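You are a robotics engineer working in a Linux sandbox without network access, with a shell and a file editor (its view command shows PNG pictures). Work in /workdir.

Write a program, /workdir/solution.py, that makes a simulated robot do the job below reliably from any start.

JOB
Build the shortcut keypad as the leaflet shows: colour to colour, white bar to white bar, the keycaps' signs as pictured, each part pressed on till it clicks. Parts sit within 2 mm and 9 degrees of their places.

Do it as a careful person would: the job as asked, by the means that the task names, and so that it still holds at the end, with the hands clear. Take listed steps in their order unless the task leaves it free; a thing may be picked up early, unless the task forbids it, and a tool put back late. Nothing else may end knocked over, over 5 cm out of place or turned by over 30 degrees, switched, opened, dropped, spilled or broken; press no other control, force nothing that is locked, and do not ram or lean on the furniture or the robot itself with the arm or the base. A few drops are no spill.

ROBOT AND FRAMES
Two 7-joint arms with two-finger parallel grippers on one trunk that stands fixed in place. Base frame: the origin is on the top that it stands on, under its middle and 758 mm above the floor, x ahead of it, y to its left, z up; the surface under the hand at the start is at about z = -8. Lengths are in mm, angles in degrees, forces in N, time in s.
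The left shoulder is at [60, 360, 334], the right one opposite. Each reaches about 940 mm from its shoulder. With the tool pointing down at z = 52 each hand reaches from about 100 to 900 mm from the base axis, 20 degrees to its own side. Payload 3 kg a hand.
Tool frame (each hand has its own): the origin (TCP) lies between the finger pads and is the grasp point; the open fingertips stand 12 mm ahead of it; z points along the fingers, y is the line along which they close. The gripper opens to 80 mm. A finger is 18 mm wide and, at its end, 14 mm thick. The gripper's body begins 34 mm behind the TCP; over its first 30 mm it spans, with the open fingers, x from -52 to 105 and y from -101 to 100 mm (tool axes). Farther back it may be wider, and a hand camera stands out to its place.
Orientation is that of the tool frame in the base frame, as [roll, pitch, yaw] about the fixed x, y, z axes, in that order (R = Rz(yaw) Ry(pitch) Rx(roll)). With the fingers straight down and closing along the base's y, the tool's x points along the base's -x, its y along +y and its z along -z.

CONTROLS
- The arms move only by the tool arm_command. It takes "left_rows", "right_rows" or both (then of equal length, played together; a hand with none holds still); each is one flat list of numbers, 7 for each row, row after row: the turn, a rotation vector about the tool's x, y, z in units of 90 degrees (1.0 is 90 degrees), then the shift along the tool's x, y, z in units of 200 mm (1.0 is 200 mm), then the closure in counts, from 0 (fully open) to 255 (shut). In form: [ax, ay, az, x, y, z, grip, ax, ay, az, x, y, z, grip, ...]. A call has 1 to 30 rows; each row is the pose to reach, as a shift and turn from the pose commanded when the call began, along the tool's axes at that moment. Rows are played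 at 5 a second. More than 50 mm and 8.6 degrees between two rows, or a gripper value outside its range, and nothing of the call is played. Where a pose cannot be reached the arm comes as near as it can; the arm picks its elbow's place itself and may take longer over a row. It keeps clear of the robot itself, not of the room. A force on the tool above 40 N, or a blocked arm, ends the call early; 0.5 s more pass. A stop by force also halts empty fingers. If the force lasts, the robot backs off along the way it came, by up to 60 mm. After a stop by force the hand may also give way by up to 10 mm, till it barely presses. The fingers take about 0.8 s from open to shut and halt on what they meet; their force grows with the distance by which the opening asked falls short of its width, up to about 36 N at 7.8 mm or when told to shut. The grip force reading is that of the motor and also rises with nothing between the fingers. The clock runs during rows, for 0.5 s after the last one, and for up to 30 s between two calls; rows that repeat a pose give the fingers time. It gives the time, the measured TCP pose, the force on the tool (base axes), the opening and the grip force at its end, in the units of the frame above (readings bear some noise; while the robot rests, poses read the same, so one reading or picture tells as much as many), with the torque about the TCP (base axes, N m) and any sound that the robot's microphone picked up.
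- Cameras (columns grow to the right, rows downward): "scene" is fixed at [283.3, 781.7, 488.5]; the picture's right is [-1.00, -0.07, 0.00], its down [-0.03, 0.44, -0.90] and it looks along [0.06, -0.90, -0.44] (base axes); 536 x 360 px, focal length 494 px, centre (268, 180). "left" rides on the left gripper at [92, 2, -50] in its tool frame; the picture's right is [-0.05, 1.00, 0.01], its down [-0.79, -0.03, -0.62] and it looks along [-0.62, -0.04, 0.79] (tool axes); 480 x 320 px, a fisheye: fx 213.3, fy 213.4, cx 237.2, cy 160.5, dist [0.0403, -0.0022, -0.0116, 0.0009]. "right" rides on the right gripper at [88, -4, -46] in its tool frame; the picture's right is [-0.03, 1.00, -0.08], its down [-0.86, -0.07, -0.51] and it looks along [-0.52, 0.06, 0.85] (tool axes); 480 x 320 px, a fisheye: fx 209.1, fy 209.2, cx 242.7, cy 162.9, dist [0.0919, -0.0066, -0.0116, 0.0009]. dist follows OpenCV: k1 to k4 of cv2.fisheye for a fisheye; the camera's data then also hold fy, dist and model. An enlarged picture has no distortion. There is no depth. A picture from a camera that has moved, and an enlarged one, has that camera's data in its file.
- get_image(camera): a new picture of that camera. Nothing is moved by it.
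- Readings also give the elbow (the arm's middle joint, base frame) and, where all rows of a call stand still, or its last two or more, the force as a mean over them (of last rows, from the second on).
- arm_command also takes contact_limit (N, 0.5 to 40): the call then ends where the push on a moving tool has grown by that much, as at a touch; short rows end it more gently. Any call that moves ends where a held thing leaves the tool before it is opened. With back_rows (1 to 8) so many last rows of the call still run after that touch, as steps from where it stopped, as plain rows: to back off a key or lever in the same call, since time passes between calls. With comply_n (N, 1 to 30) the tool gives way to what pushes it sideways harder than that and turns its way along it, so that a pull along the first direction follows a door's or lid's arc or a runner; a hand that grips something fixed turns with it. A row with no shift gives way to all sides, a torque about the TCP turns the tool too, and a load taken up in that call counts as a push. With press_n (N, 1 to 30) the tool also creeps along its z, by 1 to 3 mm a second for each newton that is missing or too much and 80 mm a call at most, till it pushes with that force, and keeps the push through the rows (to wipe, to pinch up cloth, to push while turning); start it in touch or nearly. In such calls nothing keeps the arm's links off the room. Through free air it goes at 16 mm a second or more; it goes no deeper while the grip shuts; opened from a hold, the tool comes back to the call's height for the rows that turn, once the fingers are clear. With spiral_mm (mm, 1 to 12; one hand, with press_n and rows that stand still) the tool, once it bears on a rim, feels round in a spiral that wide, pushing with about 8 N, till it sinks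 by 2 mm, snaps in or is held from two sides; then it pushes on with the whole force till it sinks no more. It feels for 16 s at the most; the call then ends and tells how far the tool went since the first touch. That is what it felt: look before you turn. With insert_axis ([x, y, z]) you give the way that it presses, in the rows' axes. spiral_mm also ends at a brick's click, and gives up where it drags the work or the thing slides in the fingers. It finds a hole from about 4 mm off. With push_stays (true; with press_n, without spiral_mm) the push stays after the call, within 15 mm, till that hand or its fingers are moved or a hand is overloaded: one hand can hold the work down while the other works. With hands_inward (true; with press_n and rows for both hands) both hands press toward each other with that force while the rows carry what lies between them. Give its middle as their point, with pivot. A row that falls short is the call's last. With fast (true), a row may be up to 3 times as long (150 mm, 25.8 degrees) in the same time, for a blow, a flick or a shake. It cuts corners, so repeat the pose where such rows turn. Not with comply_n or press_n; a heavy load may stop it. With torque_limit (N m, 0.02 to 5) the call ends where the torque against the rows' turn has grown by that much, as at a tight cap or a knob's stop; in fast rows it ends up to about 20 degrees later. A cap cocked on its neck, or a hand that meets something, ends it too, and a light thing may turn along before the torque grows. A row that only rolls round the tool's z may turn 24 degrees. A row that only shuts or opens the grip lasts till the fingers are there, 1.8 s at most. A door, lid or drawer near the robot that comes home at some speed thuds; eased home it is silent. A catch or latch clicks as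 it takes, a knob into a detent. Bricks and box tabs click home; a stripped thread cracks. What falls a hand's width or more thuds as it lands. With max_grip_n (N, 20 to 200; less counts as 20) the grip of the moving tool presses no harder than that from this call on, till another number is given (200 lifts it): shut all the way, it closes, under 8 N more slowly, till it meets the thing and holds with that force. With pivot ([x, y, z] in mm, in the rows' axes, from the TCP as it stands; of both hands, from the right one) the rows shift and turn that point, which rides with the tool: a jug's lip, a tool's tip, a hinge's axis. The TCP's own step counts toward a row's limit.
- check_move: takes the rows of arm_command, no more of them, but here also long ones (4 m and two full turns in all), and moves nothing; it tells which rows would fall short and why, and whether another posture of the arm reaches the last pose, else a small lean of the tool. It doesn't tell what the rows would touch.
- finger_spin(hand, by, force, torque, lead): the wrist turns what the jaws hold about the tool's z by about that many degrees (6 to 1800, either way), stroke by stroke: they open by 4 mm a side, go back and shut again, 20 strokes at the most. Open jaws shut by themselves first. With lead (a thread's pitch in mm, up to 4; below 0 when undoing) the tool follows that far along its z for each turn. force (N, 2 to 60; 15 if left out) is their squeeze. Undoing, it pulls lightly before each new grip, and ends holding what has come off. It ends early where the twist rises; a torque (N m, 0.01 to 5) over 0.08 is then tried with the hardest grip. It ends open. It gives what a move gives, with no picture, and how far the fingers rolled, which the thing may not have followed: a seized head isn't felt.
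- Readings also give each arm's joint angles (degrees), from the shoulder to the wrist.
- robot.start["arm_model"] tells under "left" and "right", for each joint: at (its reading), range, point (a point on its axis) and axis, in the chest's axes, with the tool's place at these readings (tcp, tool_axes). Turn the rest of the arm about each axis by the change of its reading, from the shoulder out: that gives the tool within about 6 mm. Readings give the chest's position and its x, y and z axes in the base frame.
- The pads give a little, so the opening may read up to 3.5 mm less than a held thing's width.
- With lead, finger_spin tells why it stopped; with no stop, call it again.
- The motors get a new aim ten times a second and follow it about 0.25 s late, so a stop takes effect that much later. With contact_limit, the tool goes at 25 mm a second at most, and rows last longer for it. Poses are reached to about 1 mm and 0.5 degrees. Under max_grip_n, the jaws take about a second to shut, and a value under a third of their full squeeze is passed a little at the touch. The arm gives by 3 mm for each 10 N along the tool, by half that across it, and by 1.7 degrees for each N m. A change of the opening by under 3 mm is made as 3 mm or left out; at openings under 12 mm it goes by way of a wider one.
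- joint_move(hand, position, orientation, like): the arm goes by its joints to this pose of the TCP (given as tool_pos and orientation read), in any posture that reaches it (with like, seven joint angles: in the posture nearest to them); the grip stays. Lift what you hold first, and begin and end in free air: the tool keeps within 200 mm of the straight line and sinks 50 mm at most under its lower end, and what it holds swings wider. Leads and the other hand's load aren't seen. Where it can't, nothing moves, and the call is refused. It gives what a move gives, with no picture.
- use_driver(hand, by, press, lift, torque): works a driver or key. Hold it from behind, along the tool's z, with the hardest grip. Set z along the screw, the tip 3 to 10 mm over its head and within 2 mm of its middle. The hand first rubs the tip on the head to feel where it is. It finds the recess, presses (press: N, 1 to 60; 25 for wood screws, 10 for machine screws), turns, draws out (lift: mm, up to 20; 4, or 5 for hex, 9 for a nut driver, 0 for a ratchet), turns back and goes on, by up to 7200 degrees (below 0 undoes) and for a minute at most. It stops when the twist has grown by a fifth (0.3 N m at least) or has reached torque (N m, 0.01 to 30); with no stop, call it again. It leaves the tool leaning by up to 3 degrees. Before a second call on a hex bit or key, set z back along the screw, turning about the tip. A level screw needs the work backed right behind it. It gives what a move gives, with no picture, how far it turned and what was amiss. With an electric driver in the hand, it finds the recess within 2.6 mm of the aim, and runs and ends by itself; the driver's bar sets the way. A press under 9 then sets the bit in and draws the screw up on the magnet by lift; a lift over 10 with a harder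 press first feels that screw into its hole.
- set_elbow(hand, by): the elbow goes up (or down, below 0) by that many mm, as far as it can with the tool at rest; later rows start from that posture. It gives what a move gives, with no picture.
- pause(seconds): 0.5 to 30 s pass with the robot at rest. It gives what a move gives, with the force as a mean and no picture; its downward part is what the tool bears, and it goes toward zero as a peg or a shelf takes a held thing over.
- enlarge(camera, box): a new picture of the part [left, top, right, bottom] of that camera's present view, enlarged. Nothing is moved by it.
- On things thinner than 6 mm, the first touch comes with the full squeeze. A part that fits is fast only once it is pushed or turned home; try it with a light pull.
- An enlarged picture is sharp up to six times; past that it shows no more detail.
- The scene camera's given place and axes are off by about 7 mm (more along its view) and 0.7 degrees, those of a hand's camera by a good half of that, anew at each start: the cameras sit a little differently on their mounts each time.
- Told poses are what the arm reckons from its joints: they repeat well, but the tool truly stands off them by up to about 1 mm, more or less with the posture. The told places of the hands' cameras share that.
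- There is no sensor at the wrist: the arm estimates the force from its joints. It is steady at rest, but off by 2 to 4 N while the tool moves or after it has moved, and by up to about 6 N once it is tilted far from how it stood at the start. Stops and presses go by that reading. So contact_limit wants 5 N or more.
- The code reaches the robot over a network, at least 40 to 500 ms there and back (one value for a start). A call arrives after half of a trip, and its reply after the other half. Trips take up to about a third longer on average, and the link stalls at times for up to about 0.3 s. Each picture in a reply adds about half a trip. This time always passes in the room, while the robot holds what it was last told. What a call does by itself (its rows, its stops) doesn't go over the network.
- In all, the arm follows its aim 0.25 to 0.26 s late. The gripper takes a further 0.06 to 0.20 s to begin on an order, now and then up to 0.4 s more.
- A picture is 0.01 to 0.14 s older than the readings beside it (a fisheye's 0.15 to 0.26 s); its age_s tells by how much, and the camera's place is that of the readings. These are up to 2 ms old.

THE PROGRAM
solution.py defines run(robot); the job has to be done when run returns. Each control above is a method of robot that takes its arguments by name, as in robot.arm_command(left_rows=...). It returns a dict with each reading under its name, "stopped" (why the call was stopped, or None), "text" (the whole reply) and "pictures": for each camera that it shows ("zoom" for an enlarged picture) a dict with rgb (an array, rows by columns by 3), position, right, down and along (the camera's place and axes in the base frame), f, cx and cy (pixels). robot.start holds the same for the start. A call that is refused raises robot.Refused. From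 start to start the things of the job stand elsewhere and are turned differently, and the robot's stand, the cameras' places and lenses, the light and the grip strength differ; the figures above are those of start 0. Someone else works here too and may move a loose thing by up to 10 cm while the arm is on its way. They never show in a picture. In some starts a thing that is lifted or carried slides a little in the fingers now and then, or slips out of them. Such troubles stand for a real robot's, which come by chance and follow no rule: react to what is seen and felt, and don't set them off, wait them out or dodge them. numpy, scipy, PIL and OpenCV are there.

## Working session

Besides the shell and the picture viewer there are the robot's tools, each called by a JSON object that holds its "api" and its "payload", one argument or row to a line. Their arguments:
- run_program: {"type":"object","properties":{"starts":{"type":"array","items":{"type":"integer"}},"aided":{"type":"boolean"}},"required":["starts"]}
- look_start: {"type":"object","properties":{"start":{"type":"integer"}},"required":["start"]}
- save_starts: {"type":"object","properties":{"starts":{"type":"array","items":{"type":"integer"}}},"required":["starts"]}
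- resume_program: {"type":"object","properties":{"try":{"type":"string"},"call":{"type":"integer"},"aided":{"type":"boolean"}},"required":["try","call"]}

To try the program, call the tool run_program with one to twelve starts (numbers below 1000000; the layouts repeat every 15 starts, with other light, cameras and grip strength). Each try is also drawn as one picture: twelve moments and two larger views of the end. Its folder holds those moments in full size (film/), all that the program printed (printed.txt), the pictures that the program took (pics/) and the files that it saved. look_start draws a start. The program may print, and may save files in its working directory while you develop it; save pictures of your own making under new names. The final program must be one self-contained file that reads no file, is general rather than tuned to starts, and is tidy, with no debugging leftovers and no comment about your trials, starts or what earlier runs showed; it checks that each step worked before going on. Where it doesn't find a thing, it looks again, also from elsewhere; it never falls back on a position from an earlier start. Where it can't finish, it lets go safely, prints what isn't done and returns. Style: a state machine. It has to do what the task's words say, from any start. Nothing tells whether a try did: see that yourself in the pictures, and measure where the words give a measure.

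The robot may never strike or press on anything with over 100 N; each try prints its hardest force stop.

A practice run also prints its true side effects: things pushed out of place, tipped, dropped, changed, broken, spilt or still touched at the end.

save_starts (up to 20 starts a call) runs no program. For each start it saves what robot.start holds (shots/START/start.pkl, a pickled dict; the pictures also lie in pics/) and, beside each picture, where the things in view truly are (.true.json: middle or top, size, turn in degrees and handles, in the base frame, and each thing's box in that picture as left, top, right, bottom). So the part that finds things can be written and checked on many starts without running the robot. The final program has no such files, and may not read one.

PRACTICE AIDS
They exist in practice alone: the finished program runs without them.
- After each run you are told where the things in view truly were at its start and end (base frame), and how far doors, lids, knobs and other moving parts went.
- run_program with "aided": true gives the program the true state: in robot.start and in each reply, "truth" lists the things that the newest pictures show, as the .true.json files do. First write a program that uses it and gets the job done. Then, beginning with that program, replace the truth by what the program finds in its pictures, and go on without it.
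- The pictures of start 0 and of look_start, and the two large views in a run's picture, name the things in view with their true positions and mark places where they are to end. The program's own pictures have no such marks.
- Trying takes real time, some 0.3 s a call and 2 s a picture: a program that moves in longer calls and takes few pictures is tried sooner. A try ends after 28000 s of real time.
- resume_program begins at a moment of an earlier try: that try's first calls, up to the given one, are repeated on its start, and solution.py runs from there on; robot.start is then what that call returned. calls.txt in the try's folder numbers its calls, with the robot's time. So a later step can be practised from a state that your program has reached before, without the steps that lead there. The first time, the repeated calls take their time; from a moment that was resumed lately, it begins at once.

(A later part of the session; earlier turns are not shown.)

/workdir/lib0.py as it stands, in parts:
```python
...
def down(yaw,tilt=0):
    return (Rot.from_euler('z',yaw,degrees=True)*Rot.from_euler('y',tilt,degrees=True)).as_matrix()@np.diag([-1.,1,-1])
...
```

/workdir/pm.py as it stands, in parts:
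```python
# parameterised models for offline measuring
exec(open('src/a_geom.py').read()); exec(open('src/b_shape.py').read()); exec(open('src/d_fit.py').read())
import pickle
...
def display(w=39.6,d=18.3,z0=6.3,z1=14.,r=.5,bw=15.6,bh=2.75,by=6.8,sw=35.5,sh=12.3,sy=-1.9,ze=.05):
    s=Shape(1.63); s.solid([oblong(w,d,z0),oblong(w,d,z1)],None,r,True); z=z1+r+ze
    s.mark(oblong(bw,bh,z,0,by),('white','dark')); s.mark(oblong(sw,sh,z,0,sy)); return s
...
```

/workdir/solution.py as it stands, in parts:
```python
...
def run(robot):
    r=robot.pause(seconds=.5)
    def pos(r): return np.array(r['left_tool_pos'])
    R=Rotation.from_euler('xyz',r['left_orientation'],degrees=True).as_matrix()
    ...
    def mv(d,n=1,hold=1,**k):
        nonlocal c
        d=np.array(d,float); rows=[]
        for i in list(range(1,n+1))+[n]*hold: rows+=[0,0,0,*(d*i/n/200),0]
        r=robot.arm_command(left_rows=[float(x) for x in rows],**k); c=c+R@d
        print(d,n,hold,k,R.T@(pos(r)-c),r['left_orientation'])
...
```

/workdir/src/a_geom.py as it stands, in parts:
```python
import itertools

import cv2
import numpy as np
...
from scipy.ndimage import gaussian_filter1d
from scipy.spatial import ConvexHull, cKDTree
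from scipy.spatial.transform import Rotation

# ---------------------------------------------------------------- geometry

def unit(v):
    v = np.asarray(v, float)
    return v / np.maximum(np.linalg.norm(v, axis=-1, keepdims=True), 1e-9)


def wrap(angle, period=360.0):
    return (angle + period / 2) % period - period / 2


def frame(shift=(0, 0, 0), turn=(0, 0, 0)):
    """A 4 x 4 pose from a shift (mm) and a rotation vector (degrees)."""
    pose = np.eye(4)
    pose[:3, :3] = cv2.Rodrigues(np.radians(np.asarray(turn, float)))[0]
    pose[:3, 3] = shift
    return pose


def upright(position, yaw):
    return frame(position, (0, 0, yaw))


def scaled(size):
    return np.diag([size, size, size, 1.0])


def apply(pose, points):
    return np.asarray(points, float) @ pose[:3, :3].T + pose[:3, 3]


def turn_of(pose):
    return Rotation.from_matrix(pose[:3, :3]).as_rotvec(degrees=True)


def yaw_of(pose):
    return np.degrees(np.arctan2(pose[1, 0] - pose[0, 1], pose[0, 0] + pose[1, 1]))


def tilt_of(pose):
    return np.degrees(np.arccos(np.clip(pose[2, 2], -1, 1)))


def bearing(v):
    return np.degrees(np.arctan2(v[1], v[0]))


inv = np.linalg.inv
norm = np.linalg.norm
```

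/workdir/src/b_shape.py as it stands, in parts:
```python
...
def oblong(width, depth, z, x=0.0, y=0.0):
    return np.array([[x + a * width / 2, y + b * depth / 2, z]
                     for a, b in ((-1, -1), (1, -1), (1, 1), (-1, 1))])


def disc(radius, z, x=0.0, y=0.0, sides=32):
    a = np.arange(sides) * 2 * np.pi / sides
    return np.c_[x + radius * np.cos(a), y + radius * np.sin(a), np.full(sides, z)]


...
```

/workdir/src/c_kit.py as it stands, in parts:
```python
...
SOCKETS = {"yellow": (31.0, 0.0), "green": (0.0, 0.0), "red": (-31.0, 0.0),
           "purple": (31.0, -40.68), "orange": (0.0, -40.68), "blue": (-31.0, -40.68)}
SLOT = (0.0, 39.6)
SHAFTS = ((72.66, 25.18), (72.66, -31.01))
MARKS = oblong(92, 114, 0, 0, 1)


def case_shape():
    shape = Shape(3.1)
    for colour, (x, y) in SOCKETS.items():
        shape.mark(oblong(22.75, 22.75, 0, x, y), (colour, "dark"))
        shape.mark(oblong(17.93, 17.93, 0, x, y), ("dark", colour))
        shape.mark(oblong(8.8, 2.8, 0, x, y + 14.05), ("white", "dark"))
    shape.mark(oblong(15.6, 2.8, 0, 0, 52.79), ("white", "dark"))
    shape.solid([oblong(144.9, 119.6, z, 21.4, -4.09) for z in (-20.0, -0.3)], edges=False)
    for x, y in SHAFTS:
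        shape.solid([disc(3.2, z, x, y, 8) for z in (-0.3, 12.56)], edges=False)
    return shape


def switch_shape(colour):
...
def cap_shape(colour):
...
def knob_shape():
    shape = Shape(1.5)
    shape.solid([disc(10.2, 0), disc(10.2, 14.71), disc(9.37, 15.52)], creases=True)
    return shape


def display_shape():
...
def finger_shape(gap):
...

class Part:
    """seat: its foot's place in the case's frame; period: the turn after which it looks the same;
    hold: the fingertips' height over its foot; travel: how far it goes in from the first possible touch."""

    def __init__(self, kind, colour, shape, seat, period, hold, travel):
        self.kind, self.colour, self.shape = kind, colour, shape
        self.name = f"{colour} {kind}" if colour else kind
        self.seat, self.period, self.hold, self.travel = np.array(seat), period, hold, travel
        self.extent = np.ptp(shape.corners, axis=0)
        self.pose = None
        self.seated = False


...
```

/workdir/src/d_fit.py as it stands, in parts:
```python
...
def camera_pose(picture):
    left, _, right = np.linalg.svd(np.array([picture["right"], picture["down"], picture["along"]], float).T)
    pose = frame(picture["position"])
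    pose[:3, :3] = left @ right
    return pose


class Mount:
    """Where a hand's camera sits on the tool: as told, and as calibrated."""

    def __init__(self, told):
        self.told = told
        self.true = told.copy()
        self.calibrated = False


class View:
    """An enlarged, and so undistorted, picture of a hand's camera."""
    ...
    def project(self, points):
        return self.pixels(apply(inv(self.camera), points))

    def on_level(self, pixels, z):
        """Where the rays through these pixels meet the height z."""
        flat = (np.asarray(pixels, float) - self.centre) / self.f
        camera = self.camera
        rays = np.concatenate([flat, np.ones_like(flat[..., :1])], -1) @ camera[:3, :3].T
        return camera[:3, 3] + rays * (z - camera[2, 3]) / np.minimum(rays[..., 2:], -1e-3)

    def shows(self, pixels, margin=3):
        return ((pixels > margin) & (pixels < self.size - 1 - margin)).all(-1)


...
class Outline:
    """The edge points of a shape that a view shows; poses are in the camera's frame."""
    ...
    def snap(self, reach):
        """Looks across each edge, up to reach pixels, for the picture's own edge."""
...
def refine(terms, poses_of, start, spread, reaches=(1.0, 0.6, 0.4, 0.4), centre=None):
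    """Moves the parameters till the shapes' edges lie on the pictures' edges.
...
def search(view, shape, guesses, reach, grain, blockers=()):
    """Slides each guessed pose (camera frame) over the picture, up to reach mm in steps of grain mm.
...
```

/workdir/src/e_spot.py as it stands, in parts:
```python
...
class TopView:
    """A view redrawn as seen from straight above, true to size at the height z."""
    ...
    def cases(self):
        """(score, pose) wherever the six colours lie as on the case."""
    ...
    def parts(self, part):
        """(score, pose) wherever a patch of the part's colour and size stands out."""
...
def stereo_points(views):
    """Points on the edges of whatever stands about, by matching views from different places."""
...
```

```bash
cd /workdir && cat > src/f_arm.py <<'E'


# ---------------------------------------------------------------- arms

DOWN = np.diag([-1.0, 1.0, -1.0, 1.0])
FINGERTIP = 12.0
STIFFNESS = 3.3


def tool_pose(position, heading, tilt=0.0):
    """Fingers down, the camera looking toward heading; a tilt turns its look further down."""
    return upright(position, heading) @ frame(turn=(0, tilt, 0)) @ DOWN


class Trouble(Exception):
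    """A step did not work out."""


class Arm:
    def __init__(self, robot, side):
        self.robot, self.side = robot, side
        self.reading = robot.start
        model = robot.start["arm_model"][side]
        self.shoulder = np.add(robot.start["chest position"], model["point"][0])[:2]
        self.wrist_sense = np.sign(model["axis"][6][2])
        self.easy_heading = np.mean(model["range"][6]) * self.wrist_sense
        self.lens = robot.start["pictures"][side]
        self.mount = Mount(inv(self.pose) @ camera_pose(self.lens))
        self.opening = self.gap
        self.clicked = False

    @property
    def pose(self):
        pose = frame(self.reading[self.side + "_tool_pos"])
        pose[:3, :3] = Rotation.from_euler("xyz", self.reading[self.side + "_orientation"], degrees=True).as_matrix()
        return pose

    @property
    def gap(self):
        return self.reading[self.side + "_finger_gap"]

    @property
    def force(self):
        return np.array(self.reading[self.side + "_wrist_force"])

    @property
    def holding(self):
        return self.opening == 0 and self.gap > 4

    def radius(self, point):
        return norm(point[..., :2] - self.shoulder, axis=-1)

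    def twist(self, pose):
        """How far the wrist is turned from the middle of its range at this pose."""
        return wrap(yaw_of(pose @ DOWN) - bearing(pose[:2, 3] - self.shoulder) - self.easy_heading)

    def path(self, *stations, step=35.0, turn=8.0):
        """Poses from here through the stations, within the wrist's range and clear of the arm's own foot."""
        twist = self.reading[self.side + "_joint angles"][6] * self.wrist_sense - self.easy_heading
        ends, poses = [], []
        for pose in (self.pose,) + stations:
            change = wrap(self.twist(pose) - twist)
            twist = self.twist(pose) if ends and abs(change) > 20 else twist + change
            heading = bearing(pose[:2, 3] - self.shoulder) + self.easy_heading + twist
            ends.append(np.r_[pose[:3, 3], heading, turn_of(upright((0, 0, 0), -heading) @ pose @ DOWN)])
        for start, end in zip(ends, ends[1:]):
            span = end - start
            count = int(max(norm(span[:3]) / step, norm(span[3:]) / turn)) + 1
            closest = min(self.radius(start), self.radius(end), 300)
            for now in start + np.outer(np.arange(1, count + 1) / count, span):
                now[:2] = self.shoulder + unit(now[:2] - self.shoulder) * max(self.radius(now), closest)
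                poses.append(upright(now[:3], now[3]) @ frame(turn=now[4:]) @ DOWN)
        return poses

    def rows(self, poses):
        back, closure = inv(self.pose), round(255 * (1 - np.clip(self.opening, 0, 80) / 80))
        steps = [back @ pose for pose in poses]
        return {self.side + "_rows": [float(v) for s in steps for v in (*turn_of(s) / 90, *s[:3, 3] / 200, closure)]}

    def play(self, poses, **options):
        """Plays the poses as rows; gives the reason if they were stopped."""
        for first in range(0, len(poses), 30):
            self.reading = self.robot.arm_command(**self.rows(poses[first:first + 30]), **options)
            self.clicked |= any(word in str(self.reading.get("heard")) for word in ("snap", "click"))
            if self.reading["stopped"]:
                break
        return self.reading["stopped"]

    def reaches(self, *stations):
        """Whether the arm can pass through these poses from where it is."""
        try:
            return "short" not in self.robot.check_move(**self.rows(self.path(*stations, step=120, turn=60)))["text"]
        except self.robot.Refused:
            return False

    def go(self, *stations, step=35.0, **options):
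        """Moves through free air by way of these poses and settles at the last."""
        stopped = self.play(self.path(*stations, stations[-1], step=step), **options)
        if stopped:
            raise Trouble(stopped)
        if not alike(self.pose, stations[-1], 4, 3):
            raise Trouble("the arm fell short of its pose")

    def centre(self, goal):
        """Nudges the tool till it stands right over the goal."""
        for attempt in range(8):
            if norm((self.pose - goal)[:2, 3]) < 0.16 + 0.02 * attempt:
                break
            self.go(goal)

    def rise(self, by, **options):
        """Goes straight up (or down) in short rows, touching or not; gives the reason if it was stopped."""
        end = raised(self.pose, by)
        return self.play(self.path(end, end, step=max(1.0, abs(by) / 8)), **options)

    def press(self, force, **options):
        """Pushes straight down with this force."""
        axis = [float(v) for v in -self.pose[2, :3]]
        return self.play([self.pose] * 6, press_n=force, insert_axis=axis, **options)

    def ease(self):
        """Takes the push off."""
        self.rise(max(self.force[2] - 1, 0) / STIFFNESS)

    def open(self, opening):
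        self.opening = opening
        self.play([self.pose] * 2)

    def look(self, points):
        """An enlarged picture that shows these points."""
        local = apply(inv(self.pose @ self.mount.true), points)
        local[:, 2] = np.maximum(local[:, 2], 0.5 * norm(local[:, :2], axis=1))
        lens, size = self.lens, np.array(self.lens["rgb"].shape[1::-1])
        matrix = np.array([[lens["f"], 0, lens["cx"]], [0, lens["fy"], lens["cy"]], [0, 0, 1]])
        pixels = cv2.fisheye.projectPoints(local[None], np.zeros(3), np.zeros(3), matrix,
                                           np.array(lens["dist"], float))[0][0]
        low = np.clip(pixels.min(0), 0, size - 40)
        high = np.clip(pixels.max(0), low + 40, size)
        reply = self.robot.enlarge(camera=self.side, box=[int(v) for v in (*low, *high)])
        return View(reply["pictures"]["zoom"], self.mount, self.gap)

    def aimed(self, target, distance, heading, tilt):
        """The tool pose at which the camera looks at the target from this distance."""
        camera = tool_pose((0, 0, 0), heading, tilt) @ self.mount.true
        return tool_pose(target - camera[:3, 3] - distance * camera[:3, 2], heading, tilt)

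    def parked(self, swing=0):
        """A high pose near the shoulder, swung outward by so many degrees."""
        heading = swing * np.sign(self.shoulder[1])
        return upright((*self.shoulder, 0), heading) @ tool_pose((280, 0, 540), 0)
E
python - <<'E'
s=open('src/a_geom.py').read()
s=s.replace('''inv = np.linalg.inv
norm = np.linalg.norm
''','''def raised(pose, by):
    return frame((0, 0, by)) @ pose


def at_height(pose, z):
    return raised(pose, z - pose[2, 3])


def spun(pose, yaw):
    return pose @ upright((0, 0, 0), yaw)


def alike(first, second, distance, angle):
    step = inv(first) @ second
    return norm(step[:3, 3]) <= distance and np.trace(step[:3, :3]) >= 1 + 2 * np.cos(np.radians(angle))


def around(point, radius):
    return point + radius * np.vstack([np.eye(3), -np.eye(3)])
''').replace('''# ---------------------------------------------------------------- geometry

''','''# ---------------------------------------------------------------- geometry

inv = np.linalg.inv
norm = np.linalg.norm


''').replace("import itertools\n","import itertools\nfrom collections import namedtuple\n").replace("from scipy.spatial import Conv","from scipy.optimize import least_squares, linear_sum_assignment\nfrom scipy.spatial import Conv")
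open('src/a_geom.py','w').write(s)
s=open('src/c_kit.py').read()
i=s.index('class Part')
s=s[:i]+'''class Thing:
    """Something with an edge model; pose is where it was last seen, found whether that still holds."""

    def __init__(self, name, shape):
        self.name, self.shape = name, shape
        self.extent = np.ptp(shape.corners, axis=0)
        self.middle = shape.corners.min(0) + self.extent / 2
        self.pose = None
        self.found = False


class Part(Thing):
    """seat: its foot's place in the case's frame; period: the turn after which it looks the same;
    hold: the fingertips' height over its foot; travel: how far it goes in from the first possible touch."""

    def __init__(self, kind, colour, shape, seat, period, hold, travel):
        super().__init__(f"{colour} {kind}" if colour else kind, shape)
        self.kind, self.colour = kind, colour
        self.seat, self.period, self.hold, self.travel = np.array(seat), period, hold, travel
        self.round = period < 90
        self.seated = False


def leaflet_steps():
    """The parts in the leaflet's order: display, switches and keycaps row by row, knobs."""
    periods = {"green": 360, "yellow": 180, "blue": 180}
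    return ([Part("display", None, display_shape(), (*SLOT, -6.1), 360, 7.6, 5.8)]
            + [Part("switch", c, switch_shape(c), (*xy, -4.9), 360, 5.9, 4.6) for c, xy in SOCKETS.items()]
            + [Part("keycap", c, cap_shape(c), (*xy, 6.6), periods.get(c, 90), 0.4, 3.5) for c, xy in SOCKETS.items()]
            + [Part("knob", None, knob_shape(), (*xy, 1.6), 30, 3.0, 11.0) for xy in SHAFTS])
'''
open('src/c_kit.py','w').write(s)
E
cat > src/g_bench.py <<'E'


# ---------------------------------------------------------------- what is known of the desk

SURE = 0.5
STANDING = (5, 5, 3, 0.1, 0.1, 10)
LOOSE = (5, 5, 5, 5, 5, 10)


class Bench:
    def __init__(self):
        self.case = Thing("case", case_shape())
        self.parts = leaflet_steps()
        self.size = 1.0
        self.level = 15.0
        self.room = np.zeros((0, 3))

    def points(self, pose, nominal):
        return apply(pose, np.multiply(nominal, self.size))

    def centre(self, thing):
        return self.points(thing.pose, thing.middle)

    def seat(self, part):
        return self.case.pose @ frame(part.seat * self.size)

    def hub(self):
        """The middle of the work."""
        places = np.array([self.centre(thing) for thing in self.parts + [self.case]])
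        return (places.min(0) + places.max(0)) / 2

    def place_case(self, pose):
        self.case.pose, self.case.found = upright(pose[:3, 3], yaw_of(pose)), True
        for part in self.parts:
            if part.seated:
                part.pose = self.seat(part)

    def seen(self, view, pose):
        return inv(view.camera) @ pose @ scaled(self.size)

    def blockers(self, view, thing):
        """The fingers and the other parts in the view."""
        others = [part for part in self.parts if part.found and part is not thing
                  and view.shows(view.project(self.centre(part)), -250)]
        return [(finger_shape(view.gap), inv(view.mount.true))] + [(p.shape, self.seen(view, p.pose)) for p in others]

    def settle(self, view, thing, guess, spread, reaches=(1.2, 0.7, 0.4, 0.4)):
        """The pose near the guess that fits the view, and how well (0 to 1)."""
        spread = np.array(spread, float)
        if thing is not self.case and thing.round:
            spread[5] = 0.01
        x, (agreement,) = refine([(view, thing.shape, self.blockers(view, thing))],
                                 lambda x: [self.seen(view, guess @ frame(x[:3], x[3:]))], np.zeros(6), spread, reaches)
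        return guess @ frame(x[:3], x[3:]), agreement

    def find(self, view, thing, guesses, reach, spread, tries=1, grain=0.7):
        """Like settle, for the best of many guesses that may be up to reach mm off; a tie goes to the first guess."""
        ranked = search(view, thing.shape, [self.seen(view, guess) for guess in guesses], reach, grain,
                        self.blockers(view, thing))
        starts = []
        for _, index, shift in ranked:
            if len(starts) < tries and not any(alike(guesses[index], start, np.inf, 40) for start in starts):
                middle = self.points(guesses[index], thing.shape.table[:, :3].mean(0))
                starts.append(frame(view.on_level(view.project(middle) + shift, middle[2]) - middle) @ guesses[index])
        fits = [self.settle(view, thing, start, spread, (1.7 * grain, grain, 0.5, 0.4)) for start in starts]
        return max(fits, key=lambda fit: fit[1] + 0.04 * alike(fit[0], guesses[0], np.inf, 20), default=(guesses[0], 0))

    def find_case(self, view, guess, reach, yaws):
        """The case near a rough guess, whatever its distance."""
        sight = guess[:3, 3] - view.camera[:3, 3]
        guesses = [frame(sight * farther) @ spun(guess, yaw) for yaw in yaws for farther in np.linspace(-0.12, 0.12, 9)]
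        pose, _ = self.find(view, self.case, guesses, reach, (20, 20, 20, 0.5, 0.5, 5), grain=1.2)
        return self.settle(view, self.case, pose, (20, 20, 20, 1, 1, 5))

    def track_case(self, view, reach):
        """Updates the case from a close view; it counts as lost if it isn't within reach mm."""
        pose, agreement = self.find(view, self.case, [at_height(self.case.pose, self.level)], reach,
                                    (3, 3, 0.03, 0.02, 0.02, 2))
        if agreement < SURE:
            self.case.found = False
            raise Trouble("the case is not where it was")
        self.place_case(pose)

    def calibrate(self, mount, sightings):
        """Finds the camera's true mount and the case's pose and size from (view, the case in that camera's frame)."""
        views, guess, sample = [view for view, _ in sightings], self.case.pose, self.case.shape.table[::10, :3]
        spread = np.r_[4, 4, 4, 0.5, 0.5, 0.5, 15, 15, 15, 9, 5, [0.3, 0.3, 0.3, 0.05, 0.05, 0.05] * len(views)]

        def poses_of(x):
            case = guess @ upright(x[6:9], x[9]) @ scaled(1 + x[10] / 100)
            return [inv(view.tool @ frame(play[:3], play[3:]) @ mount.told @ frame(x[:3], x[3:6])) @ case
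                    for view, play in zip(views, x[11:].reshape(-1, 6))]

        def misfit(x):
            offsets = [view.pixels(apply(pose, sample)) - view.pixels(apply(sighted, sample))
                       for pose, (view, sighted) in zip(poses_of(x), sightings)]
            return np.r_[3 * np.ravel(offsets), x / spread]

        x = least_squares(misfit, np.zeros(len(spread)), x_scale=spread, max_nfev=20).x
        terms = [(view, self.case.shape, self.blockers(view, self.case)) for view in views]
        x, agreements = refine(terms, poses_of, x, spread, (0.6, 0.4))
        if min(agreements) < 0.8 * SURE or abs(x[11:]).max() > 1.5:
            raise Trouble("the views of the case disagree")
        mount.true, mount.calibrated = mount.told @ frame(x[:3], x[3:6]), True
        self.size = 1 + x[10] / 100
        self.place_case(guess @ upright(x[6:9], x[9]))
        self.level = self.case.pose[2, 3]

    def stand_off(self, view, part, pose):
        """How far a part seen at this pose is over its seat, beside it, and turned from it."""
        seat = self.seat(part)
        middle = self.points(pose, part.middle)
        sight, offset = unit(middle - view.camera[:3, 3]), middle - self.points(seat, part.middle)
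        offset -= sight * np.clip(offset[:2] @ sight[:2] / (sight[:2] @ sight[:2]), -2.5, 2.5)
        turn = inv(seat) @ pose
        return offset[2], norm(offset[:2]), max(tilt_of(turn), 0 if part.round else abs(wrap(yaw_of(turn), part.period)))
E
cat > src/h_plan.py <<'E'


# ---------------------------------------------------------------- planning

# Boxes in the tool's frame around the gripper's body, the camera and the wrist.
HAND = np.array([[[-45, -102, -200], [32, 102, -34]], [[20, -22, -200], [120, 22, -38]], [[-60, -85, -400], [85, 85, -110]]])
HEADROOM = 25.0

# grasp: the tool's pose in the part's frame. A plan ends on the seat, turned by yaw, or else at a resting place.
Plan = namedtuple("Plan", "cost arm part grasp yaw rest")


def clearance(tool, boxes, points):
    """The least distance of the points from boxes that ride on the tool; below zero inside."""
    local = apply(inv(tool), points)[:, None]
    beyond = np.maximum(boxes[:, 0] - local, local - boxes[:, 1])
    return (norm(beyond.clip(0), axis=2) + beyond.max(2).clip(max=0)).min(initial=99)


def strain(radius):
    """What it costs an arm to work at this distance from its shoulder."""
    return (max(250 - radius, 0) / 20) ** 2 + (max(radius - 730, 0) / 30) ** 2


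class Planner:
    def __init__(self, bench, arms):
        self.bench, self.arms = bench, arms
        self.mishaps = []
        self.tray = None

    def width(self, part, grasp):
        return np.ptp(part.shape.corners @ grasp[:3, 1]) * self.bench.size + 2 * part.shape.table[:, 16].max()

    def finger_room(self, part, pose, grasp):
        """The opening for this grasp, and the room that it leaves between the fingers and other things."""
        bench, tool = self.bench, pose @ grasp
        near = [other for other in bench.parts if other is not part and other.found and alike(other.pose, pose, 80, 180)]
        points = np.vstack([bench.points(other.pose, other.shape.table[:, :3]) for other in near]
                           + [bench.points(bench.case.pose, CASE_RIM)])
        points = points[points[:, 2] > tool[2, 3] - FINGERTIP]
        for margin in (4.5, 3.2, 2.0):
            half = self.width(part, grasp) / 2 + margin
            fingers = np.array([[[-9, -half - 14, -60], [9, half + 14, 12]], [[-12, -half - 32, -60], [12, half + 32, -14]]])
            room = clearance(tool, fingers, points)
            if room > margin - 1:
                break
        return 2 * half, room

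    def hand_room(self, tool):
        room = self.bench.room
        return clearance(tool, HAND, room[norm(room[:, :2] - tool[:2, 3], axis=1) < 260])

    def cost(self, arm, part, pose, grasp):
        """How awkward it is to hold the part at this pose with this grasp."""
        tool = pose @ grasp
        cost = strain(arm.radius(apply(tool, (0, 0, -150)))) + 0.6 * (arm.twist(tool) / 150) ** 8
        cost += 4 * sum(other is arm and alike(tool, failed, 12, 12) for other, failed in self.mishaps)
        if cost > 40:
            return cost
        cost += (max(3 - self.finger_room(part, pose, grasp)[1], 0) / 1.5) ** 3
        return cost + (max(30 - self.hand_room(tool), 0) / 14) ** 3

    def grasps(self, part):
        place = (0, 0, part.hold * self.bench.size + FINGERTIP)
        return [tool_pose(place, heading) for heading in range(0, 360, min(part.period, 90))]

    def endings(self, arm, part, grasp):
        """(cost, yaw) of the best way to seat the part with this grasp."""
        seat, endings = self.bench.seat(part), []
        for yaw in range(0, 360, part.period):
            ahead = apply(inv(spun(seat, yaw) @ grasp), self.bench.points(self.bench.case.pose, (0, -20, 0)))
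            blind = max(-ahead[0], 0) / 60
            endings.append((self.cost(arm, part, spun(seat, yaw), grasp) + blind ** 2, yaw))
        return min(endings)

    def free_spots(self, part):
        """Places among the parts' first ones that lie far from all others."""
        others = np.array([other.pose[:3, 3] for other in self.bench.parts if other is not part])
        room = np.minimum(cKDTree(others[:, :2]).query(self.tray[:, :2])[0], 50)
        room -= 0.05 * norm(self.tray - self.tray.mean(0), axis=1)
        spots = []
        for spot in self.tray[np.argsort(-room)]:
            if len(spots) < 5 and all(norm(spot - other) > 30 for other in spots):
                spots.append(spot)
        return spots

    def lay_out_tray(self):
        """Notes the flat stretch on which the parts stand, but for the display's holder."""
        display, *places = [part.pose[:3, 3] for part in self.bench.parts if part.found or part.kind == "display"]
        z = np.median(places, axis=0)[2]
        places = np.array([place[:2] for place in places if abs(place[2] - z) < 8])
        grid = np.array(list(itertools.product(*(np.arange(a, b, 4.0) for a, b in zip(places.min(0), places.max(0))))))
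        walls = ConvexHull(places).equations
        grid = grid[((grid @ walls[:, :2].T + walls[:, 2]).max(1) < -8) & (norm(grid - display[:2], axis=1) > 60)]
        self.tray = np.c_[grid, np.full(len(grid), z)]

    def plans(self, part, working):
        """Ways to seat the part straight away, and ways to stand it somewhere handier first."""
        options = [(arm, grasp) for arm in self.arms for grasp in self.grasps(part)]
        picks = [self.cost(arm, part, part.pose, grasp) + 4 * (arm is not working) for arm, grasp in options]
        endings = [self.endings(arm, part, grasp) for arm, grasp in options]
        direct = [Plan(pick + cost, arm, part, grasp, yaw, None)
                  for (arm, grasp), pick, (cost, yaw) in zip(options, picks, endings)]
        if min(plan.cost for plan in direct) < min(picks) + min(endings)[0] + 3 and min(picks) < 6:
            return direct, []
        relays = []
        for spot, yaw in itertools.product(self.free_spots(part), range(0, part.period, 30)):
            rest = upright(spot, yaw)
            there = [self.cost(arm, part, rest, grasp) for arm, grasp in options]
            for (arm, grasp), pick, drop in zip(options, picks, there):
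                onward = min(again + cost + 4 * (other is not arm)
                             for (other, _), again, (cost, _) in zip(options, there, endings))
                relays.append(Plan(3 + pick + drop + onward, arm, part, grasp, None, rest))
        return direct, relays

    def clearing(self, part, working):
        """Ways to move the part's nearest neighbour away, each with what the part then costs."""
        loose = [other for other in self.bench.parts if other is not part and other.found and not other.seated]
        other = min(loose, key=lambda other: norm(other.pose[:3, 3] - part.pose[:3, 3]), default=None)
        if other is None or not alike(other.pose, part.pose, 45, 180):
            return []
        other.found = False
        onward = min(plan.cost for plans in self.plans(part, working) for plan in plans)
        other.found = True
        picks = [(self.cost(working, other, other.pose, grasp), grasp) for grasp in self.grasps(other)]
        rests = [upright(spot, yaw) for spot in self.free_spots(other) for yaw in range(0, 360, 45)
                 if norm(spot - part.pose[:3, 3]) > 45]
        pick, grasp = min(picks, key=lambda pick: pick[0])
        return [Plan(4 + pick + self.cost(working, other, rest, grasp) + onward, working, other, grasp, None, rest)
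                for rest in rests]

    def best(self, part, working):
        direct, relays = self.plans(part, working)
        return min(direct + relays + (self.clearing(part, working) if relays else []), key=lambda plan: plan.cost)

    def route(self, arm, goal, floor):
        """Stations to the goal that keep the tool over the floor height and the hand off what stands about."""
        start, hub = arm.pose, self.bench.hub()
        if max(start[2, 3], goal[2, 3]) > 500:
            floor = max(start[2, 3], goal[2, 3])
        enough, routes = min(22, self.hand_room(start), self.hand_room(goal)) - 2, []
        for extra, by_hub in itertools.product((0, 60, 140), (False, True)):
            up, over = (at_height(pose, max(pose[2, 3], floor + extra)) for pose in (start, goal))
            between = [frame((*(hub[:2] - pose[:2, 3]), 0)) @ pose for pose in (up, over) if by_hub]
            stations = [up, up] * bool(up[2, 3] > start[2, 3] + 1) + between + [over, over, goal]
            room = min(self.hand_room(pose) for pose in arm.path(*stations))
            if room >= enough and (not routes or arm.reaches(*stations)):
                return stations
            routes.append((room if room < enough else -99, stations))
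        return max(routes, key=lambda route: route[0])[1]
E
cat > src/i_job.py <<'E'


# ---------------------------------------------------------------- the state machine

PATIENCE = 24


class Job:
    """Each state is a method that checks its own work and gives the next state; a Trouble leads to recover."""

    def __init__(self, robot):
        self.robot = robot
        self.arms = [Arm(robot, side) for side in ("left", "right")]
        self.arm = self.arms[0]
        self.bench = Bench()
        self.planner = Planner(self.bench, self.arms)
        self.plan = self.held = self.origin = None
        self.mapped = False
        self.rounds = self.pushes = self.surveys = 0

    def run(self):
        state = self.park
        while state:
            try:
                state = state()
            except (Trouble, self.robot.Refused) as trouble:
                print(f"Setback in {state.__name__}: {trouble}")
                self.rounds += 1
                state = None if state == self.finish else self.recover if self.rounds <= PATIENCE else self.finish
        missing = [part.name for part in self.bench.parts if not part.seated]
        print("Not fitted: " + ", ".join(missing) if missing else "The keypad is built.")

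    # Helpers

    def move(self, goal):
        """Travels to the goal with the fingers, and what they hold, above all the parts."""
        below = self.held[2, 3] if self.arm.holding else FINGERTIP
        self.arm.go(*self.planner.route(self.arm, goal, self.bench.level + HEADROOM + below))

    def use(self, arm):
        """Makes this arm the working one and parks the other away from the work."""
        idle = self.arms[arm is self.arms[0]]
        places = np.array([thing.pose[:2, 3] for thing in self.bench.parts + [self.bench.case] if thing.pose is not None])
        for swing in (0, 20, 40, 60):
            goal = idle.parked(swing)
            if not len(places) or norm(places - goal[:2, 3], axis=1).min() > 300:
                break
        if not alike(idle.pose, goal, 10, 5):
            idle.go(at_height(idle.pose, goal[2, 3]), goal)
        self.arm = arm

    def overlook(self, target, distance, heading, tilt):
        """Takes the camera to look at the target from high up, as nearly so as the arm can."""
        self.arm.opening = 80
        for nearer, lean, turn, ahead in itertools.product((1, 0.8), (0, 12), (0, 25, -25), (0, 50)):
            goal = self.arm.aimed(target + (ahead, 0, 0), distance * nearer, heading + turn, tilt + lean)
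            if self.planner.hand_room(goal) > 30 and self.arm.reaches(goal):
                return self.move(goal)
        raise Trouble("no view from above is in reach")

    def close_up(self, part, margin):
        return self.arm.look(around(self.bench.centre(part), norm(part.extent) / 2 + margin))

    def spot_case(self, tops):
        """Checks the likeliest places for the case in enlarged pictures."""
        bench = self.bench
        for _, guess in sorted((case for top in tops for case in top.cases()), key=lambda case: -case[0])[:5]:
            view = self.arm.look(around(guess[:3, 3], 85))
            pose, agreement = bench.find_case(view, guess, 22, range(-27, 28, 3))
            if agreement > SURE:
                bench.place_case(upright(view.on_level(view.project(pose[:3, 3]), bench.level), yaw_of(pose)))
                return True
        return False

    def spot_parts(self, wanted, top):
        """Checks the likeliest places for these parts in enlarged pictures and gives each the one that suits it."""
        bench, views, places, fits = self.bench, [], [], {}
        for row, part in enumerate(wanted):
            taken = [bench.centre(other) for other in bench.parts if other.found]
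            spots = [(score, pose[:3, 3]) for score, pose in top.parts(part)
                     if all(norm(pose[:2, 3] - other[:2]) > 10 for other in taken)]
            for score, spot in sorted(spots, key=lambda spot: -spot[0])[:4 if part.colour else 12]:
                view = next((v for v in views if v.shows(v.project(around(spot, part.extent[0]))).all()), None)
                if view is None:
                    view = self.arm.look(around(spot + np.clip(top.places.mean((0, 1)) - spot, -35, 35), 80))
                    views.append(view)
                guesses = [upright((*spot[:2], bench.level + 4), yaw) for yaw in range(0, part.period, 30 if part.round else 8)]
                pose, agreement = bench.find(view, part, guesses, part.extent[0] / 2 + 2, STANDING, 4, 0.8)
                if agreement > SURE:
                    column = next((k for k, place in enumerate(places) if alike(place, pose, 10, 180)), len(places))
                    places[column:column + 1] = [pose]
                    fits[row, column] = max(fits.get((row, column), (0,)), (2 * agreement + score, pose), key=lambda f: f[0])
        merits = np.zeros((len(wanted), len(places)))
        for cell, (merit, _) in fits.items():
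            merits[cell] = merit
        for cell in zip(*linear_sum_assignment(-merits)):
            if cell in fits:
                wanted[cell[0]].pose, wanted[cell[0]].found = fits[cell][1], True

    def track_held(self, view, reach):
        """Measures how the part sits in the fingers."""
        part, guess = self.plan.part, view.tool @ self.held
        pivot = view.tool @ frame((0, 0, FINGERTIP - 2))
        guesses = [pivot @ frame(turn=(0, angle, 0)) @ inv(pivot) @ guess for angle in (0, -7, 7, -14, 14, -21, 21)]
        pose, agreement = self.bench.settle(view, part, guess, (1, 1, 0.2, 0.5, 0.5, 1))
        if agreement < 0.8:
            slid, better = self.bench.find(view, part, guesses, reach, LOOSE)
            if better > agreement + 0.1:
                pose, agreement = slid, better
        if agreement < 0.7 * SURE:
            raise Trouble(f"the {part.name} is not seen in the fingers")
        part.pose, self.held = pose, inv(view.tool) @ pose

    def case_view(self):
        """A picture of the part and of the case's marks near its seat."""
        bench, part = self.bench, self.plan.part
        marks = bench.case.shape.table[:, :3]
        marks = bench.points(bench.case.pose, marks[norm(marks - part.seat, axis=1) < (85 if part.round else 60)])
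        return self.arm.look(np.vstack([marks, around(bench.centre(part), 20)]))

    def goal(self):
        """The tool's pose once the held part is where the plan wants it."""
        plan = self.plan
        return (spun(self.bench.seat(plan.part), plan.yaw) if plan.rest is None else plan.rest) @ inv(self.held)

    def let_go(self):
        part = self.plan.part
        part.pose = self.arm.pose @ self.held
        self.arm.ease()
        self.arm.open(self.planner.finger_room(part, part.pose, inv(self.held))[0])
        self.lift()

    def lift(self):
        self.arm.go(at_height(self.arm.pose, max(self.arm.pose[2, 3], self.bench.level + HEADROOM + FINGERTIP + 8)), step=12)

    # States

    def park(self):
        for arm in self.arms[::-1]:
            arm.go(at_height(arm.pose, 520), at_height(arm.pose, 520), arm.parked())
        return self.choose

    def choose(self):
        """Picks the next thing to do."""
        bench = self.bench
        part = next((part for part in bench.parts if not part.seated), None)
        self.rounds += 1
        if part is None or self.rounds > PATIENCE:
            return self.finish
        if not bench.case.found:
            return self.scout if bench.case.pose is None else self.find_case
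        if not self.mapped:
            return self.map_room
        if not self.arm.mount.calibrated:
            return self.calibrate
        if not part.found:
            return self.survey
        self.plan = self.planner.best(part, self.arm)
        return self.prepare

    def scout(self):
        """Looks over the whole desk for the case and the cluster of parts, and picks the arm for them."""
        bench = self.bench
        for side, x, y in ((0, 290, 80), (1, 290, -80), (0, 380, 200), (1, 380, -200)):
            self.use(self.arms[side])
            self.arm.go(self.arm.aimed(np.array([x, y, 0]), 540, 0, 32))
            tops = [TopView(self.arm.look(disc(230, bench.level, x, across)), bench.level) for across in (-330, 0, 330)]
            if not self.spot_case(tops):
                continue
            places = []
            for part in bench.parts[1:7]:
                spots = [spot for top in tops for spot in top.parts(part) if not alike(spot[1], bench.case.pose, 75, 180)]
                places += [pose[:3, 3] for _, pose in sorted(spots, key=lambda spot: -spot[0])[:2]]
            for part in bench.parts:
                part.pose = frame(np.median(places or [bench.case.pose[:3, 3]], axis=0))
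            work = np.vstack([around(bench.parts[0].pose[:3, 3], 100), around(bench.centre(bench.case), 55)])
            self.use(min(self.arms, key=lambda arm: max(map(strain, arm.radius(work))) - arm.radius(work).min() / 300))
            return self.choose
        print("The case was not found.")
        return self.finish

    def map_room(self):
        """Finds the tall things that the hand has to keep off."""
        bench, views = self.bench, []
        target = bench.hub() + (120, -30, 0)
        for offset in ((30, 70, 0), (80, 0, 0), (30, -70, 0), (-10, 10, 0)):
            self.overlook(target + offset, 470, 0, 12)
            views.append(self.arm.look(oblong(440, 620, bench.level, target[0] + 60, target[1])))
        points = stereo_points(views)
        points = points[(points[:, 2] > bench.level + 34) & np.all([arm.radius(points) > 150 for arm in self.arms], 0)]
        points = points[cKDTree(points).query_ball_point(points, 8, return_length=True) >= 4]
        bench.room, self.mapped = np.unique(np.rint(points / 8), axis=0) * 8, True
        return self.choose

    def find_case(self):
        """Looks for the case around its last place."""
        bench = self.bench
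        self.surveys += 1
        centre = bench.centre(bench.case)
        self.overlook((centre + bench.hub()) / 2, 400, (0, 35, -35)[self.surveys % 3], 26)
        if not self.spot_case([TopView(self.arm.look(around(centre, 220)), bench.level)]):
            raise Trouble("the case is not in view")
        return self.choose

    def calibrate(self):
        """Views the case from all round, which shows how the camera truly sits and how large the kit is."""
        arm, bench, sightings = self.arm, self.bench, []
        easy = bearing(bench.case.pose[:2, 3] - arm.shoulder) + arm.easy_heading
        arm.opening = 80
        for turn, tilt, distance in ((-120, 0, 190), (-70, 25, 190), (-20, -8, 160), (30, 25, 160), (80, 0, 145), (120, 12, 170)):
            goals = (arm.aimed(bench.case.pose[:3, 3], distance + farther, easy + turn, tilt) for farther in (0, 40, 80))
            goal = next((goal for goal in goals if self.planner.hand_room(goal) > 20 and arm.reaches(goal)), None)
            if goal is None:
                continue
            self.move(goal)
            view = arm.look(bench.points(bench.case.pose, 1.2 * MARKS))
            pose, agreement = bench.find_case(view, bench.case.pose, 15, (0, -2.5, 2.5))
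            if agreement > SURE:
                sightings.append((view, bench.seen(view, pose)))
                bench.place_case(pose)
        bench.case.found = False
        if len(sightings) < 4:
            raise Trouble("the case was seen from too few sides")
        bench.calibrate(arm.mount, sightings)
        return self.choose

    def survey(self):
        """Looks from above for the parts whose places aren't known, from another side each time."""
        bench = self.bench
        for _ in range(3):
            wanted = [part for part in bench.parts if not part.found]
            if not wanted:
                break
            centre = np.r_[wanted[0].pose[:2, 3], bench.level]
            self.overlook(centre, 380, (0, 35, -35)[self.surveys % 3], 28)
            self.spot_parts(wanted, TopView(self.arm.look(disc(170, bench.level, *centre[:2])), bench.level + 12))
            self.surveys += 1
        if self.planner.tray is None:
            if sum(part.found for part in bench.parts) < 10:
                for part in bench.parts:
                    part.found = False
                raise Trouble("most parts are not in view")
            self.planner.lay_out_tray()
        return self.choose

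    def prepare(self):
        """Makes sure that the plan's arm is ready and reaches both ends."""
        plan = self.plan
        if plan.arm is not self.arm:
            self.overlook(self.bench.hub(), 380, 0, 28)
            self.use(plan.arm)
            return self.choose
        self.held, self.pushes = inv(plan.grasp), 0
        pick, place = plan.part.pose @ plan.grasp, self.goal()
        for stations in ((raised(pick, 30), pick), (raised(pick, 30), raised(place, 30), place)):
            if not self.arm.reaches(*stations):
                self.planner.mishaps += [(self.arm, stations[-1])] * 4
                return self.choose
        return self.approach

    def approach(self):
        """Measures the part from above and again from right over it."""
        arm, bench, part, grasp = self.arm, self.bench, self.plan.part, self.plan.grasp
        arm.opening, planned = self.planner.finger_room(part, part.pose, grasp)[0], part.pose
        for far in (True, False):
            goal = at_height(part.pose @ grasp, bench.level + HEADROOM + FINGERTIP - 1)
            if far:
                goals = [raised(goal, 50) @ frame((-back, 0, 0)) for back in (50, 25, 0)]
                goal = next((g for g in goals if self.planner.hand_room(g) > 15 and arm.radius(g[:3, 3]) > 240), goals[-1])
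                self.move(goal)
            else:
                arm.go(goal)
            turns = range(0, part.period, 7 if far and not part.round else 90)
            guesses = [spun(part.pose, wrap(turn, part.period)) for turn in turns]
            pose, agreement = bench.find(self.close_up(part, 22 if far else 4), part, guesses, 18 if far else 3, STANDING, 4)
            if agreement < 0.9 * SURE:
                part.found = False
                raise Trouble(f"the {part.name} is not where it was")
            part.pose = pose
            if not alike(pose, planned, 5, 12):
                return self.choose
        return self.grip

    def grip(self):
        arm, part, grasp = self.arm, self.plan.part, self.plan.grasp
        goal = part.pose @ grasp
        self.origin = part.pose
        self.planner.mishaps.append((arm, goal))
        arm.centre(at_height(goal, arm.pose[2, 3] - 1))
        arm.rise(goal[2, 3] - arm.pose[2, 3], contact_limit=5)
        if arm.pose[2, 3] > goal[2, 3] + 2:
            raise Trouble(f"the way down to the {part.name} is blocked")
        self.held = inv(arm.pose) @ part.pose
        self.planner.mishaps.pop()
        arm.open(0)
        if not -4 < arm.gap - self.planner.width(part, grasp) < 2:
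            arm.open(self.planner.finger_room(part, part.pose, grasp)[0])
            raise Trouble(f"the fingers missed the {part.name}")
        self.lift()
        return self.carry if self.plan.rest is None else self.set_down

    def carry(self):
        """Takes the part high over its seat and makes sure of it and of the case."""
        arm, bench, part = self.arm, self.bench, self.plan.part
        self.move(raised(self.goal(), HEADROOM - part.seat[2]))
        if not arm.holding:
            raise Trouble(f"the {part.name} has left the fingers")
        part.pose = arm.pose @ self.held
        view = self.case_view()
        bench.track_case(view, 6)
        self.track_held(self.close_up(part, 7), 7)
        if not alike(self.held, inv(self.plan.grasp), 6, 15):
            raise Trouble(f"the {part.name} has slid too far")
        return self.align

    def align(self):
        """Lines the part up just over its seat."""
        arm, part = self.arm, self.plan.part
        for _ in range(3):
            goal = raised(self.goal(), part.travel + 2)
            arm.go(at_height(goal, arm.pose[2, 3]), goal, step=10)
            part.pose = arm.pose @ self.held
            self.bench.track_case(self.case_view(), 2)
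            self.track_held(self.close_up(part, 4), 4)
            if alike(raised(self.goal(), part.travel + 2), arm.pose, 1.5, 1.5):
                arm.centre(raised(self.goal(), part.travel + 1.2))
                return self.press
        raise Trouble(f"the {part.name} does not stay in line")

    def press(self):
        """Puts the part in, feeling for the way if it meets the rim, and presses it on."""
        arm, part = self.arm, self.plan.part
        seated, arm.clicked = self.goal()[2, 3], False
        arm.rise(seated + part.travel - 3 - arm.pose[2, 3])
        if arm.pose[2, 3] > seated + max(part.travel - 1.7, 1.8):
            arm.press(20, spiral_mm=2)
        else:
            arm.rise(seated - arm.pose[2, 3])
            arm.press(22)
        if not arm.clicked and arm.holding and arm.pose[2, 3] > seated + part.travel - 1:
            arm.ease()
            raise Trouble(f"the {part.name} does not go in")
        self.let_go()
        return self.check

    def check(self):
        """Sees whether the part sits."""
        bench, part = self.bench, self.plan.part
        part.pose = spun(bench.seat(part), self.plan.yaw)
        bench.track_case(self.case_view(), 6)
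        guesses = [raised(spun(bench.seat(part), self.plan.yaw), height) for height in (0, 2, 4)]
        view = self.close_up(part, 7)
        part.pose, agreement = bench.find(view, part, guesses, 3, (2, 2, 2, 1, 1, 3))
        height, beside, turned = bench.stand_off(view, part, part.pose)
        if agreement < 0.7 * SURE or beside > 1.5 or turned > 8 or height > part.travel - 0.5:
            part.found = False
            raise Trouble(f"the {part.name} is not on its seat")
        if height > (0.9 if self.arm.clicked else 0.5 if self.pushes else -9):
            return self.push
        part.seated, part.pose = True, bench.seat(part)
        self.rounds, self.planner.mishaps = 0, []
        return self.choose

    def push(self):
        """Presses on the part's top with the shut fingers."""
        arm, bench, part = self.arm, self.bench, self.plan.part
        self.pushes += 1
        if self.pushes > 3:
            raise Trouble(f"the {part.name} does not click")
        top = bench.points(at_height(bench.seat(part), part.pose[2, 3]), (0, 0, part.shape.table[:, 2].max()))
        arm.opening = 0
        arm.go(arm.pose, tool_pose(top + (0, 0, FINGERTIP + 8), yaw_of(arm.pose @ DOWN)) @ frame((0, 4, 0)))
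        arm.open(0)
        arm.rise(-8)
        arm.press(30)
        if not arm.clicked:
            arm.rise(-1.5)
        arm.ease()
        self.lift()
        arm.open(30)
        return self.check

    def set_down(self):
        """Stands the held part at the plan's resting place."""
        goal = self.goal()
        self.move(raised(goal, 7))
        self.arm.rise(-7.3, contact_limit=5)
        self.let_go()
        return self.choose

    def recover(self):
        """Gets the hand clear and empty."""
        arm = self.arm
        if self.bench.case.pose is None:
            return self.park
        self.lift()
        if arm.holding:
            self.plan = self.plan._replace(rest=self.origin)
            return self.set_down
        if arm.opening == 0 and self.plan:
            self.plan.part.pose, self.plan.part.found = frame(arm.pose[:3, 3]), False
            arm.open(30)
        return self.choose

    def finish(self):
        """Lets go of anything held and takes the hand well clear."""
        arm = self.arm
        if arm.holding:
            arm.rise(self.bench.level - 20 - arm.pose[2, 3], contact_limit=5)
            arm.open(arm.gap + 8)
        self.lift()
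        if self.bench.case.pose is not None:
            self.move(frame(self.bench.hub() + (0, 0, 220) - arm.pose[:3, 3]) @ arm.pose)


def run(robot):
    Job(robot).run()
E
python - <<'E'
s=open('/workdir/src/c_kit.py').read()
s=s.replace("MARKS = oblong(92, 114, 0, 0, 1)\n","""MARKS = oblong(92, 114, 0, 0, 1)
CASE_TOP = oblong(144.9, 119.6, -0.3, 21.4, -4.09)
CASE_RIM = np.vstack([*np.linspace(CASE_TOP, np.roll(CASE_TOP, 1, 0), 30), *(disc(3, 12, *xy, 8) for xy in SHAFTS)])
""").replace("[oblong(144.9, 119.6, z, 21.4, -4.09) for z in (-20.0, -0.3)]","[CASE_TOP - (0, 0, 20), CASE_TOP]")
open('/workdir/src/c_kit.py','w').write(s)
E
cat > dev.py <<'E'


# ======== development tail
import time as _time, pickle as _pickle, sys as _sys
np.set_printoptions(precision=2,suppress=True,linewidth=200)
_G=dict(n=0,pic=0,call=0,log=[],state='',clock=0,t0=_time.time(),brief=[])
_LOG=open('log.txt','w')
def _p(*a): _LOG.write(' '.join(str(x) for x in a)+'\n'); _LOG.flush()
_print=print
def print(*a): _p('!!',*a); _print(f"[{_G['call']}]",*a)
def _show(p): return f'{p[:3,3]}{turn_of(p).round(1)}'
def _overlay(view,shape,pose,blockers,tag):
    im=cv2.convertScaleAbs(view.rgb[...,::-1].copy(),alpha=min(2.5,100/view.rgb.mean()))
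    o=Outline(view,shape,pose,blockers); o.snap(max(2,.4*o.px_per_mm))
    e=abs(((o.pixels-o.targets)*o.normals).sum(1))
    for u,f,k in zip(o.pixels,o.found,e): cv2.circle(im,(int(u[0]*16),int(u[1]*16)),20 if o.px_per_mm>4 else 10,(0,255,0) if f and k<max(.7,.17*o.px_per_mm) else (255,0,255),-1,cv2.LINE_AA,4)
    cv2.imwrite(f"o{view.id:03d}_{_G['state']}_{tag.replace(' ','_')}.jpg",im)
def _wrap(cls,name):
    def deco(f):
        old=getattr(cls,name)
        def new(self,*a,**k): return f(old,self,*a,**k)
        new.__name__=name; setattr(cls,name,new)
    return deco
@_wrap(View,'__init__')
def _(old,self,picture,*a):
    old(self,picture,*a); _G['pic']+=1; self.id=_G['pic']
    _G.setdefault('views',{})[self.id]=dict(pic={k:v for k,v in picture.items() if k!='rgb'},gap=self.gap,told=self.mount.told,true=self.mount.true)
def _rec(self,view,thing,guess,r,what):
    _p(f'   {what} v{view.id} {thing.name} q={r[1]:.2f}',_show(r[0]),'d',_show(inv(guess)@r[0]))
    _G['log'].append(dict(state=_G['state'],view=view.id,name=thing.name,pose=r[0],q=r[1],size=self.size,level=self.level,case=self.case.pose))
    if _G['state']!='survey': _overlay(view,thing.shape,self.seen(view,r[0]),self.blockers(view,thing),thing.name)
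@_wrap(Bench,'find')
def _(old,self,view,thing,guesses,*a,**k):
    _G['in']=1
    try: r=old(self,view,thing,guesses,*a,**k)
    finally: _G['in']=0
    _rec(self,view,thing,guesses[0],r,'find'); return r
@_wrap(Bench,'settle')
def _(old,self,view,thing,guess,*a,**k):
    r=old(self,view,thing,guess,*a,**k)
    if not _G.get('in'): _rec(self,view,thing,guess,r,'settle')
    return r
@_wrap(Bench,'stand_off')
def _(old,self,*a):
    r=old(self,*a); _p('   STAND',a[1].name,np.array(r)); return r
@_wrap(Bench,'calibrate')
def _(old,self,mount,s):
    old(self,mount,s); _p('   CAL',len(s),_show(inv(mount.told)@mount.true),self.size,self.level)
for _n in 'park choose scout map_room find_case calibrate survey prepare approach grip carry align press check push set_down recover finish examine'.split():
    if hasattr(Job,_n):
        @_wrap(Job,_n)
        def _(old,self,_n=_n):
            _G['state']=_n; pl=self.plan
            if _n!='choose': _p(f"== {_n} call {_G['call']} t={_G['clock']:.0f} real={_time.time()-_G['t0']:.0f} {self.arm.side} {pl.part.name if pl else ''}")
            if _n=='prepare':
                t=pl.part.pose@pl.grasp
                _p(f'   PLAN cost {pl.cost:.1f} {pl.arm.side} yaw {pl.yaw} rest {None if pl.rest is None else _show(pl.rest)} twist {pl.arm.twist(t):.0f} radius {pl.arm.radius(t[:3,3]):.0f} hand {self.planner.hand_room(t):.0f} fingers',np.array(self.planner.finger_room(pl.part,pl.part.pose,pl.grasp)))
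            if _n in('push','set_down','find_case','survey','calibrate','examine'): _G['brief'].append(_n+(':'+pl.part.name if pl and _n in('push','set_down') else ''))
            r=old(self)
            if _n=='map_room': np.save('room.npy',self.bench.room)
            if _n=='survey':
                for p in self.bench.parts: _p('   PART',p.name,p.found,_show(p.pose))
            return r
class _Spy:
    def __init__(s,robot): s._r=robot; s.start=robot.start; s.Refused=robot.Refused
    def __getattr__(s,n):
        def f(**k):
            _G['call']+=1; r=getattr(s._r,n)(**k); _G['clock']=r.get('clock',_G['clock'])
            if n=='arm_command':
                side='left' if 'left_rows' in k else 'right'; o={a:b for a,b in k.items() if 'rows' not in a and a!='insert_axis'}
                extra=[l for l in r['text'].split('\n') if not l.startswith(('left','right','chest','clock'))]
                _p(f"      #{_G['call']} {len(k[side+'_rows'])//7}r",o or '',r[side+'_tool_pos'],'F',r[side+'_wrist_force'],'gap',r[side+'_finger_gap'],extra or '')
            elif n=='check_move' and 'short' in r['text']: _p('      check:',r['text'][:200])
            return r
        return f
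def run(robot):
    try: Job(_Spy(robot)).run()
    finally:
        _pickle.dump(dict(log=_G['log'],views=_G.get('views')),open('fits.pkl','wb')); _print(_G['brief'],'pics',_G['pic'],'real',round(_time.time()-_G['t0']))
E
cat > mk.sh <<'E'
#!/bin/sh
cd /workdir; if [ "$1" = final ]; then cat src/[a-z]_*.py > solution.py; else cat src/[a-z]_*.py dev.py $1 > solution.py; fi; python -m py_compile solution.py && wc -l solution.py
E
chmod +x mk.sh; ./mk.sh
```

```text
1481 solution.py
```

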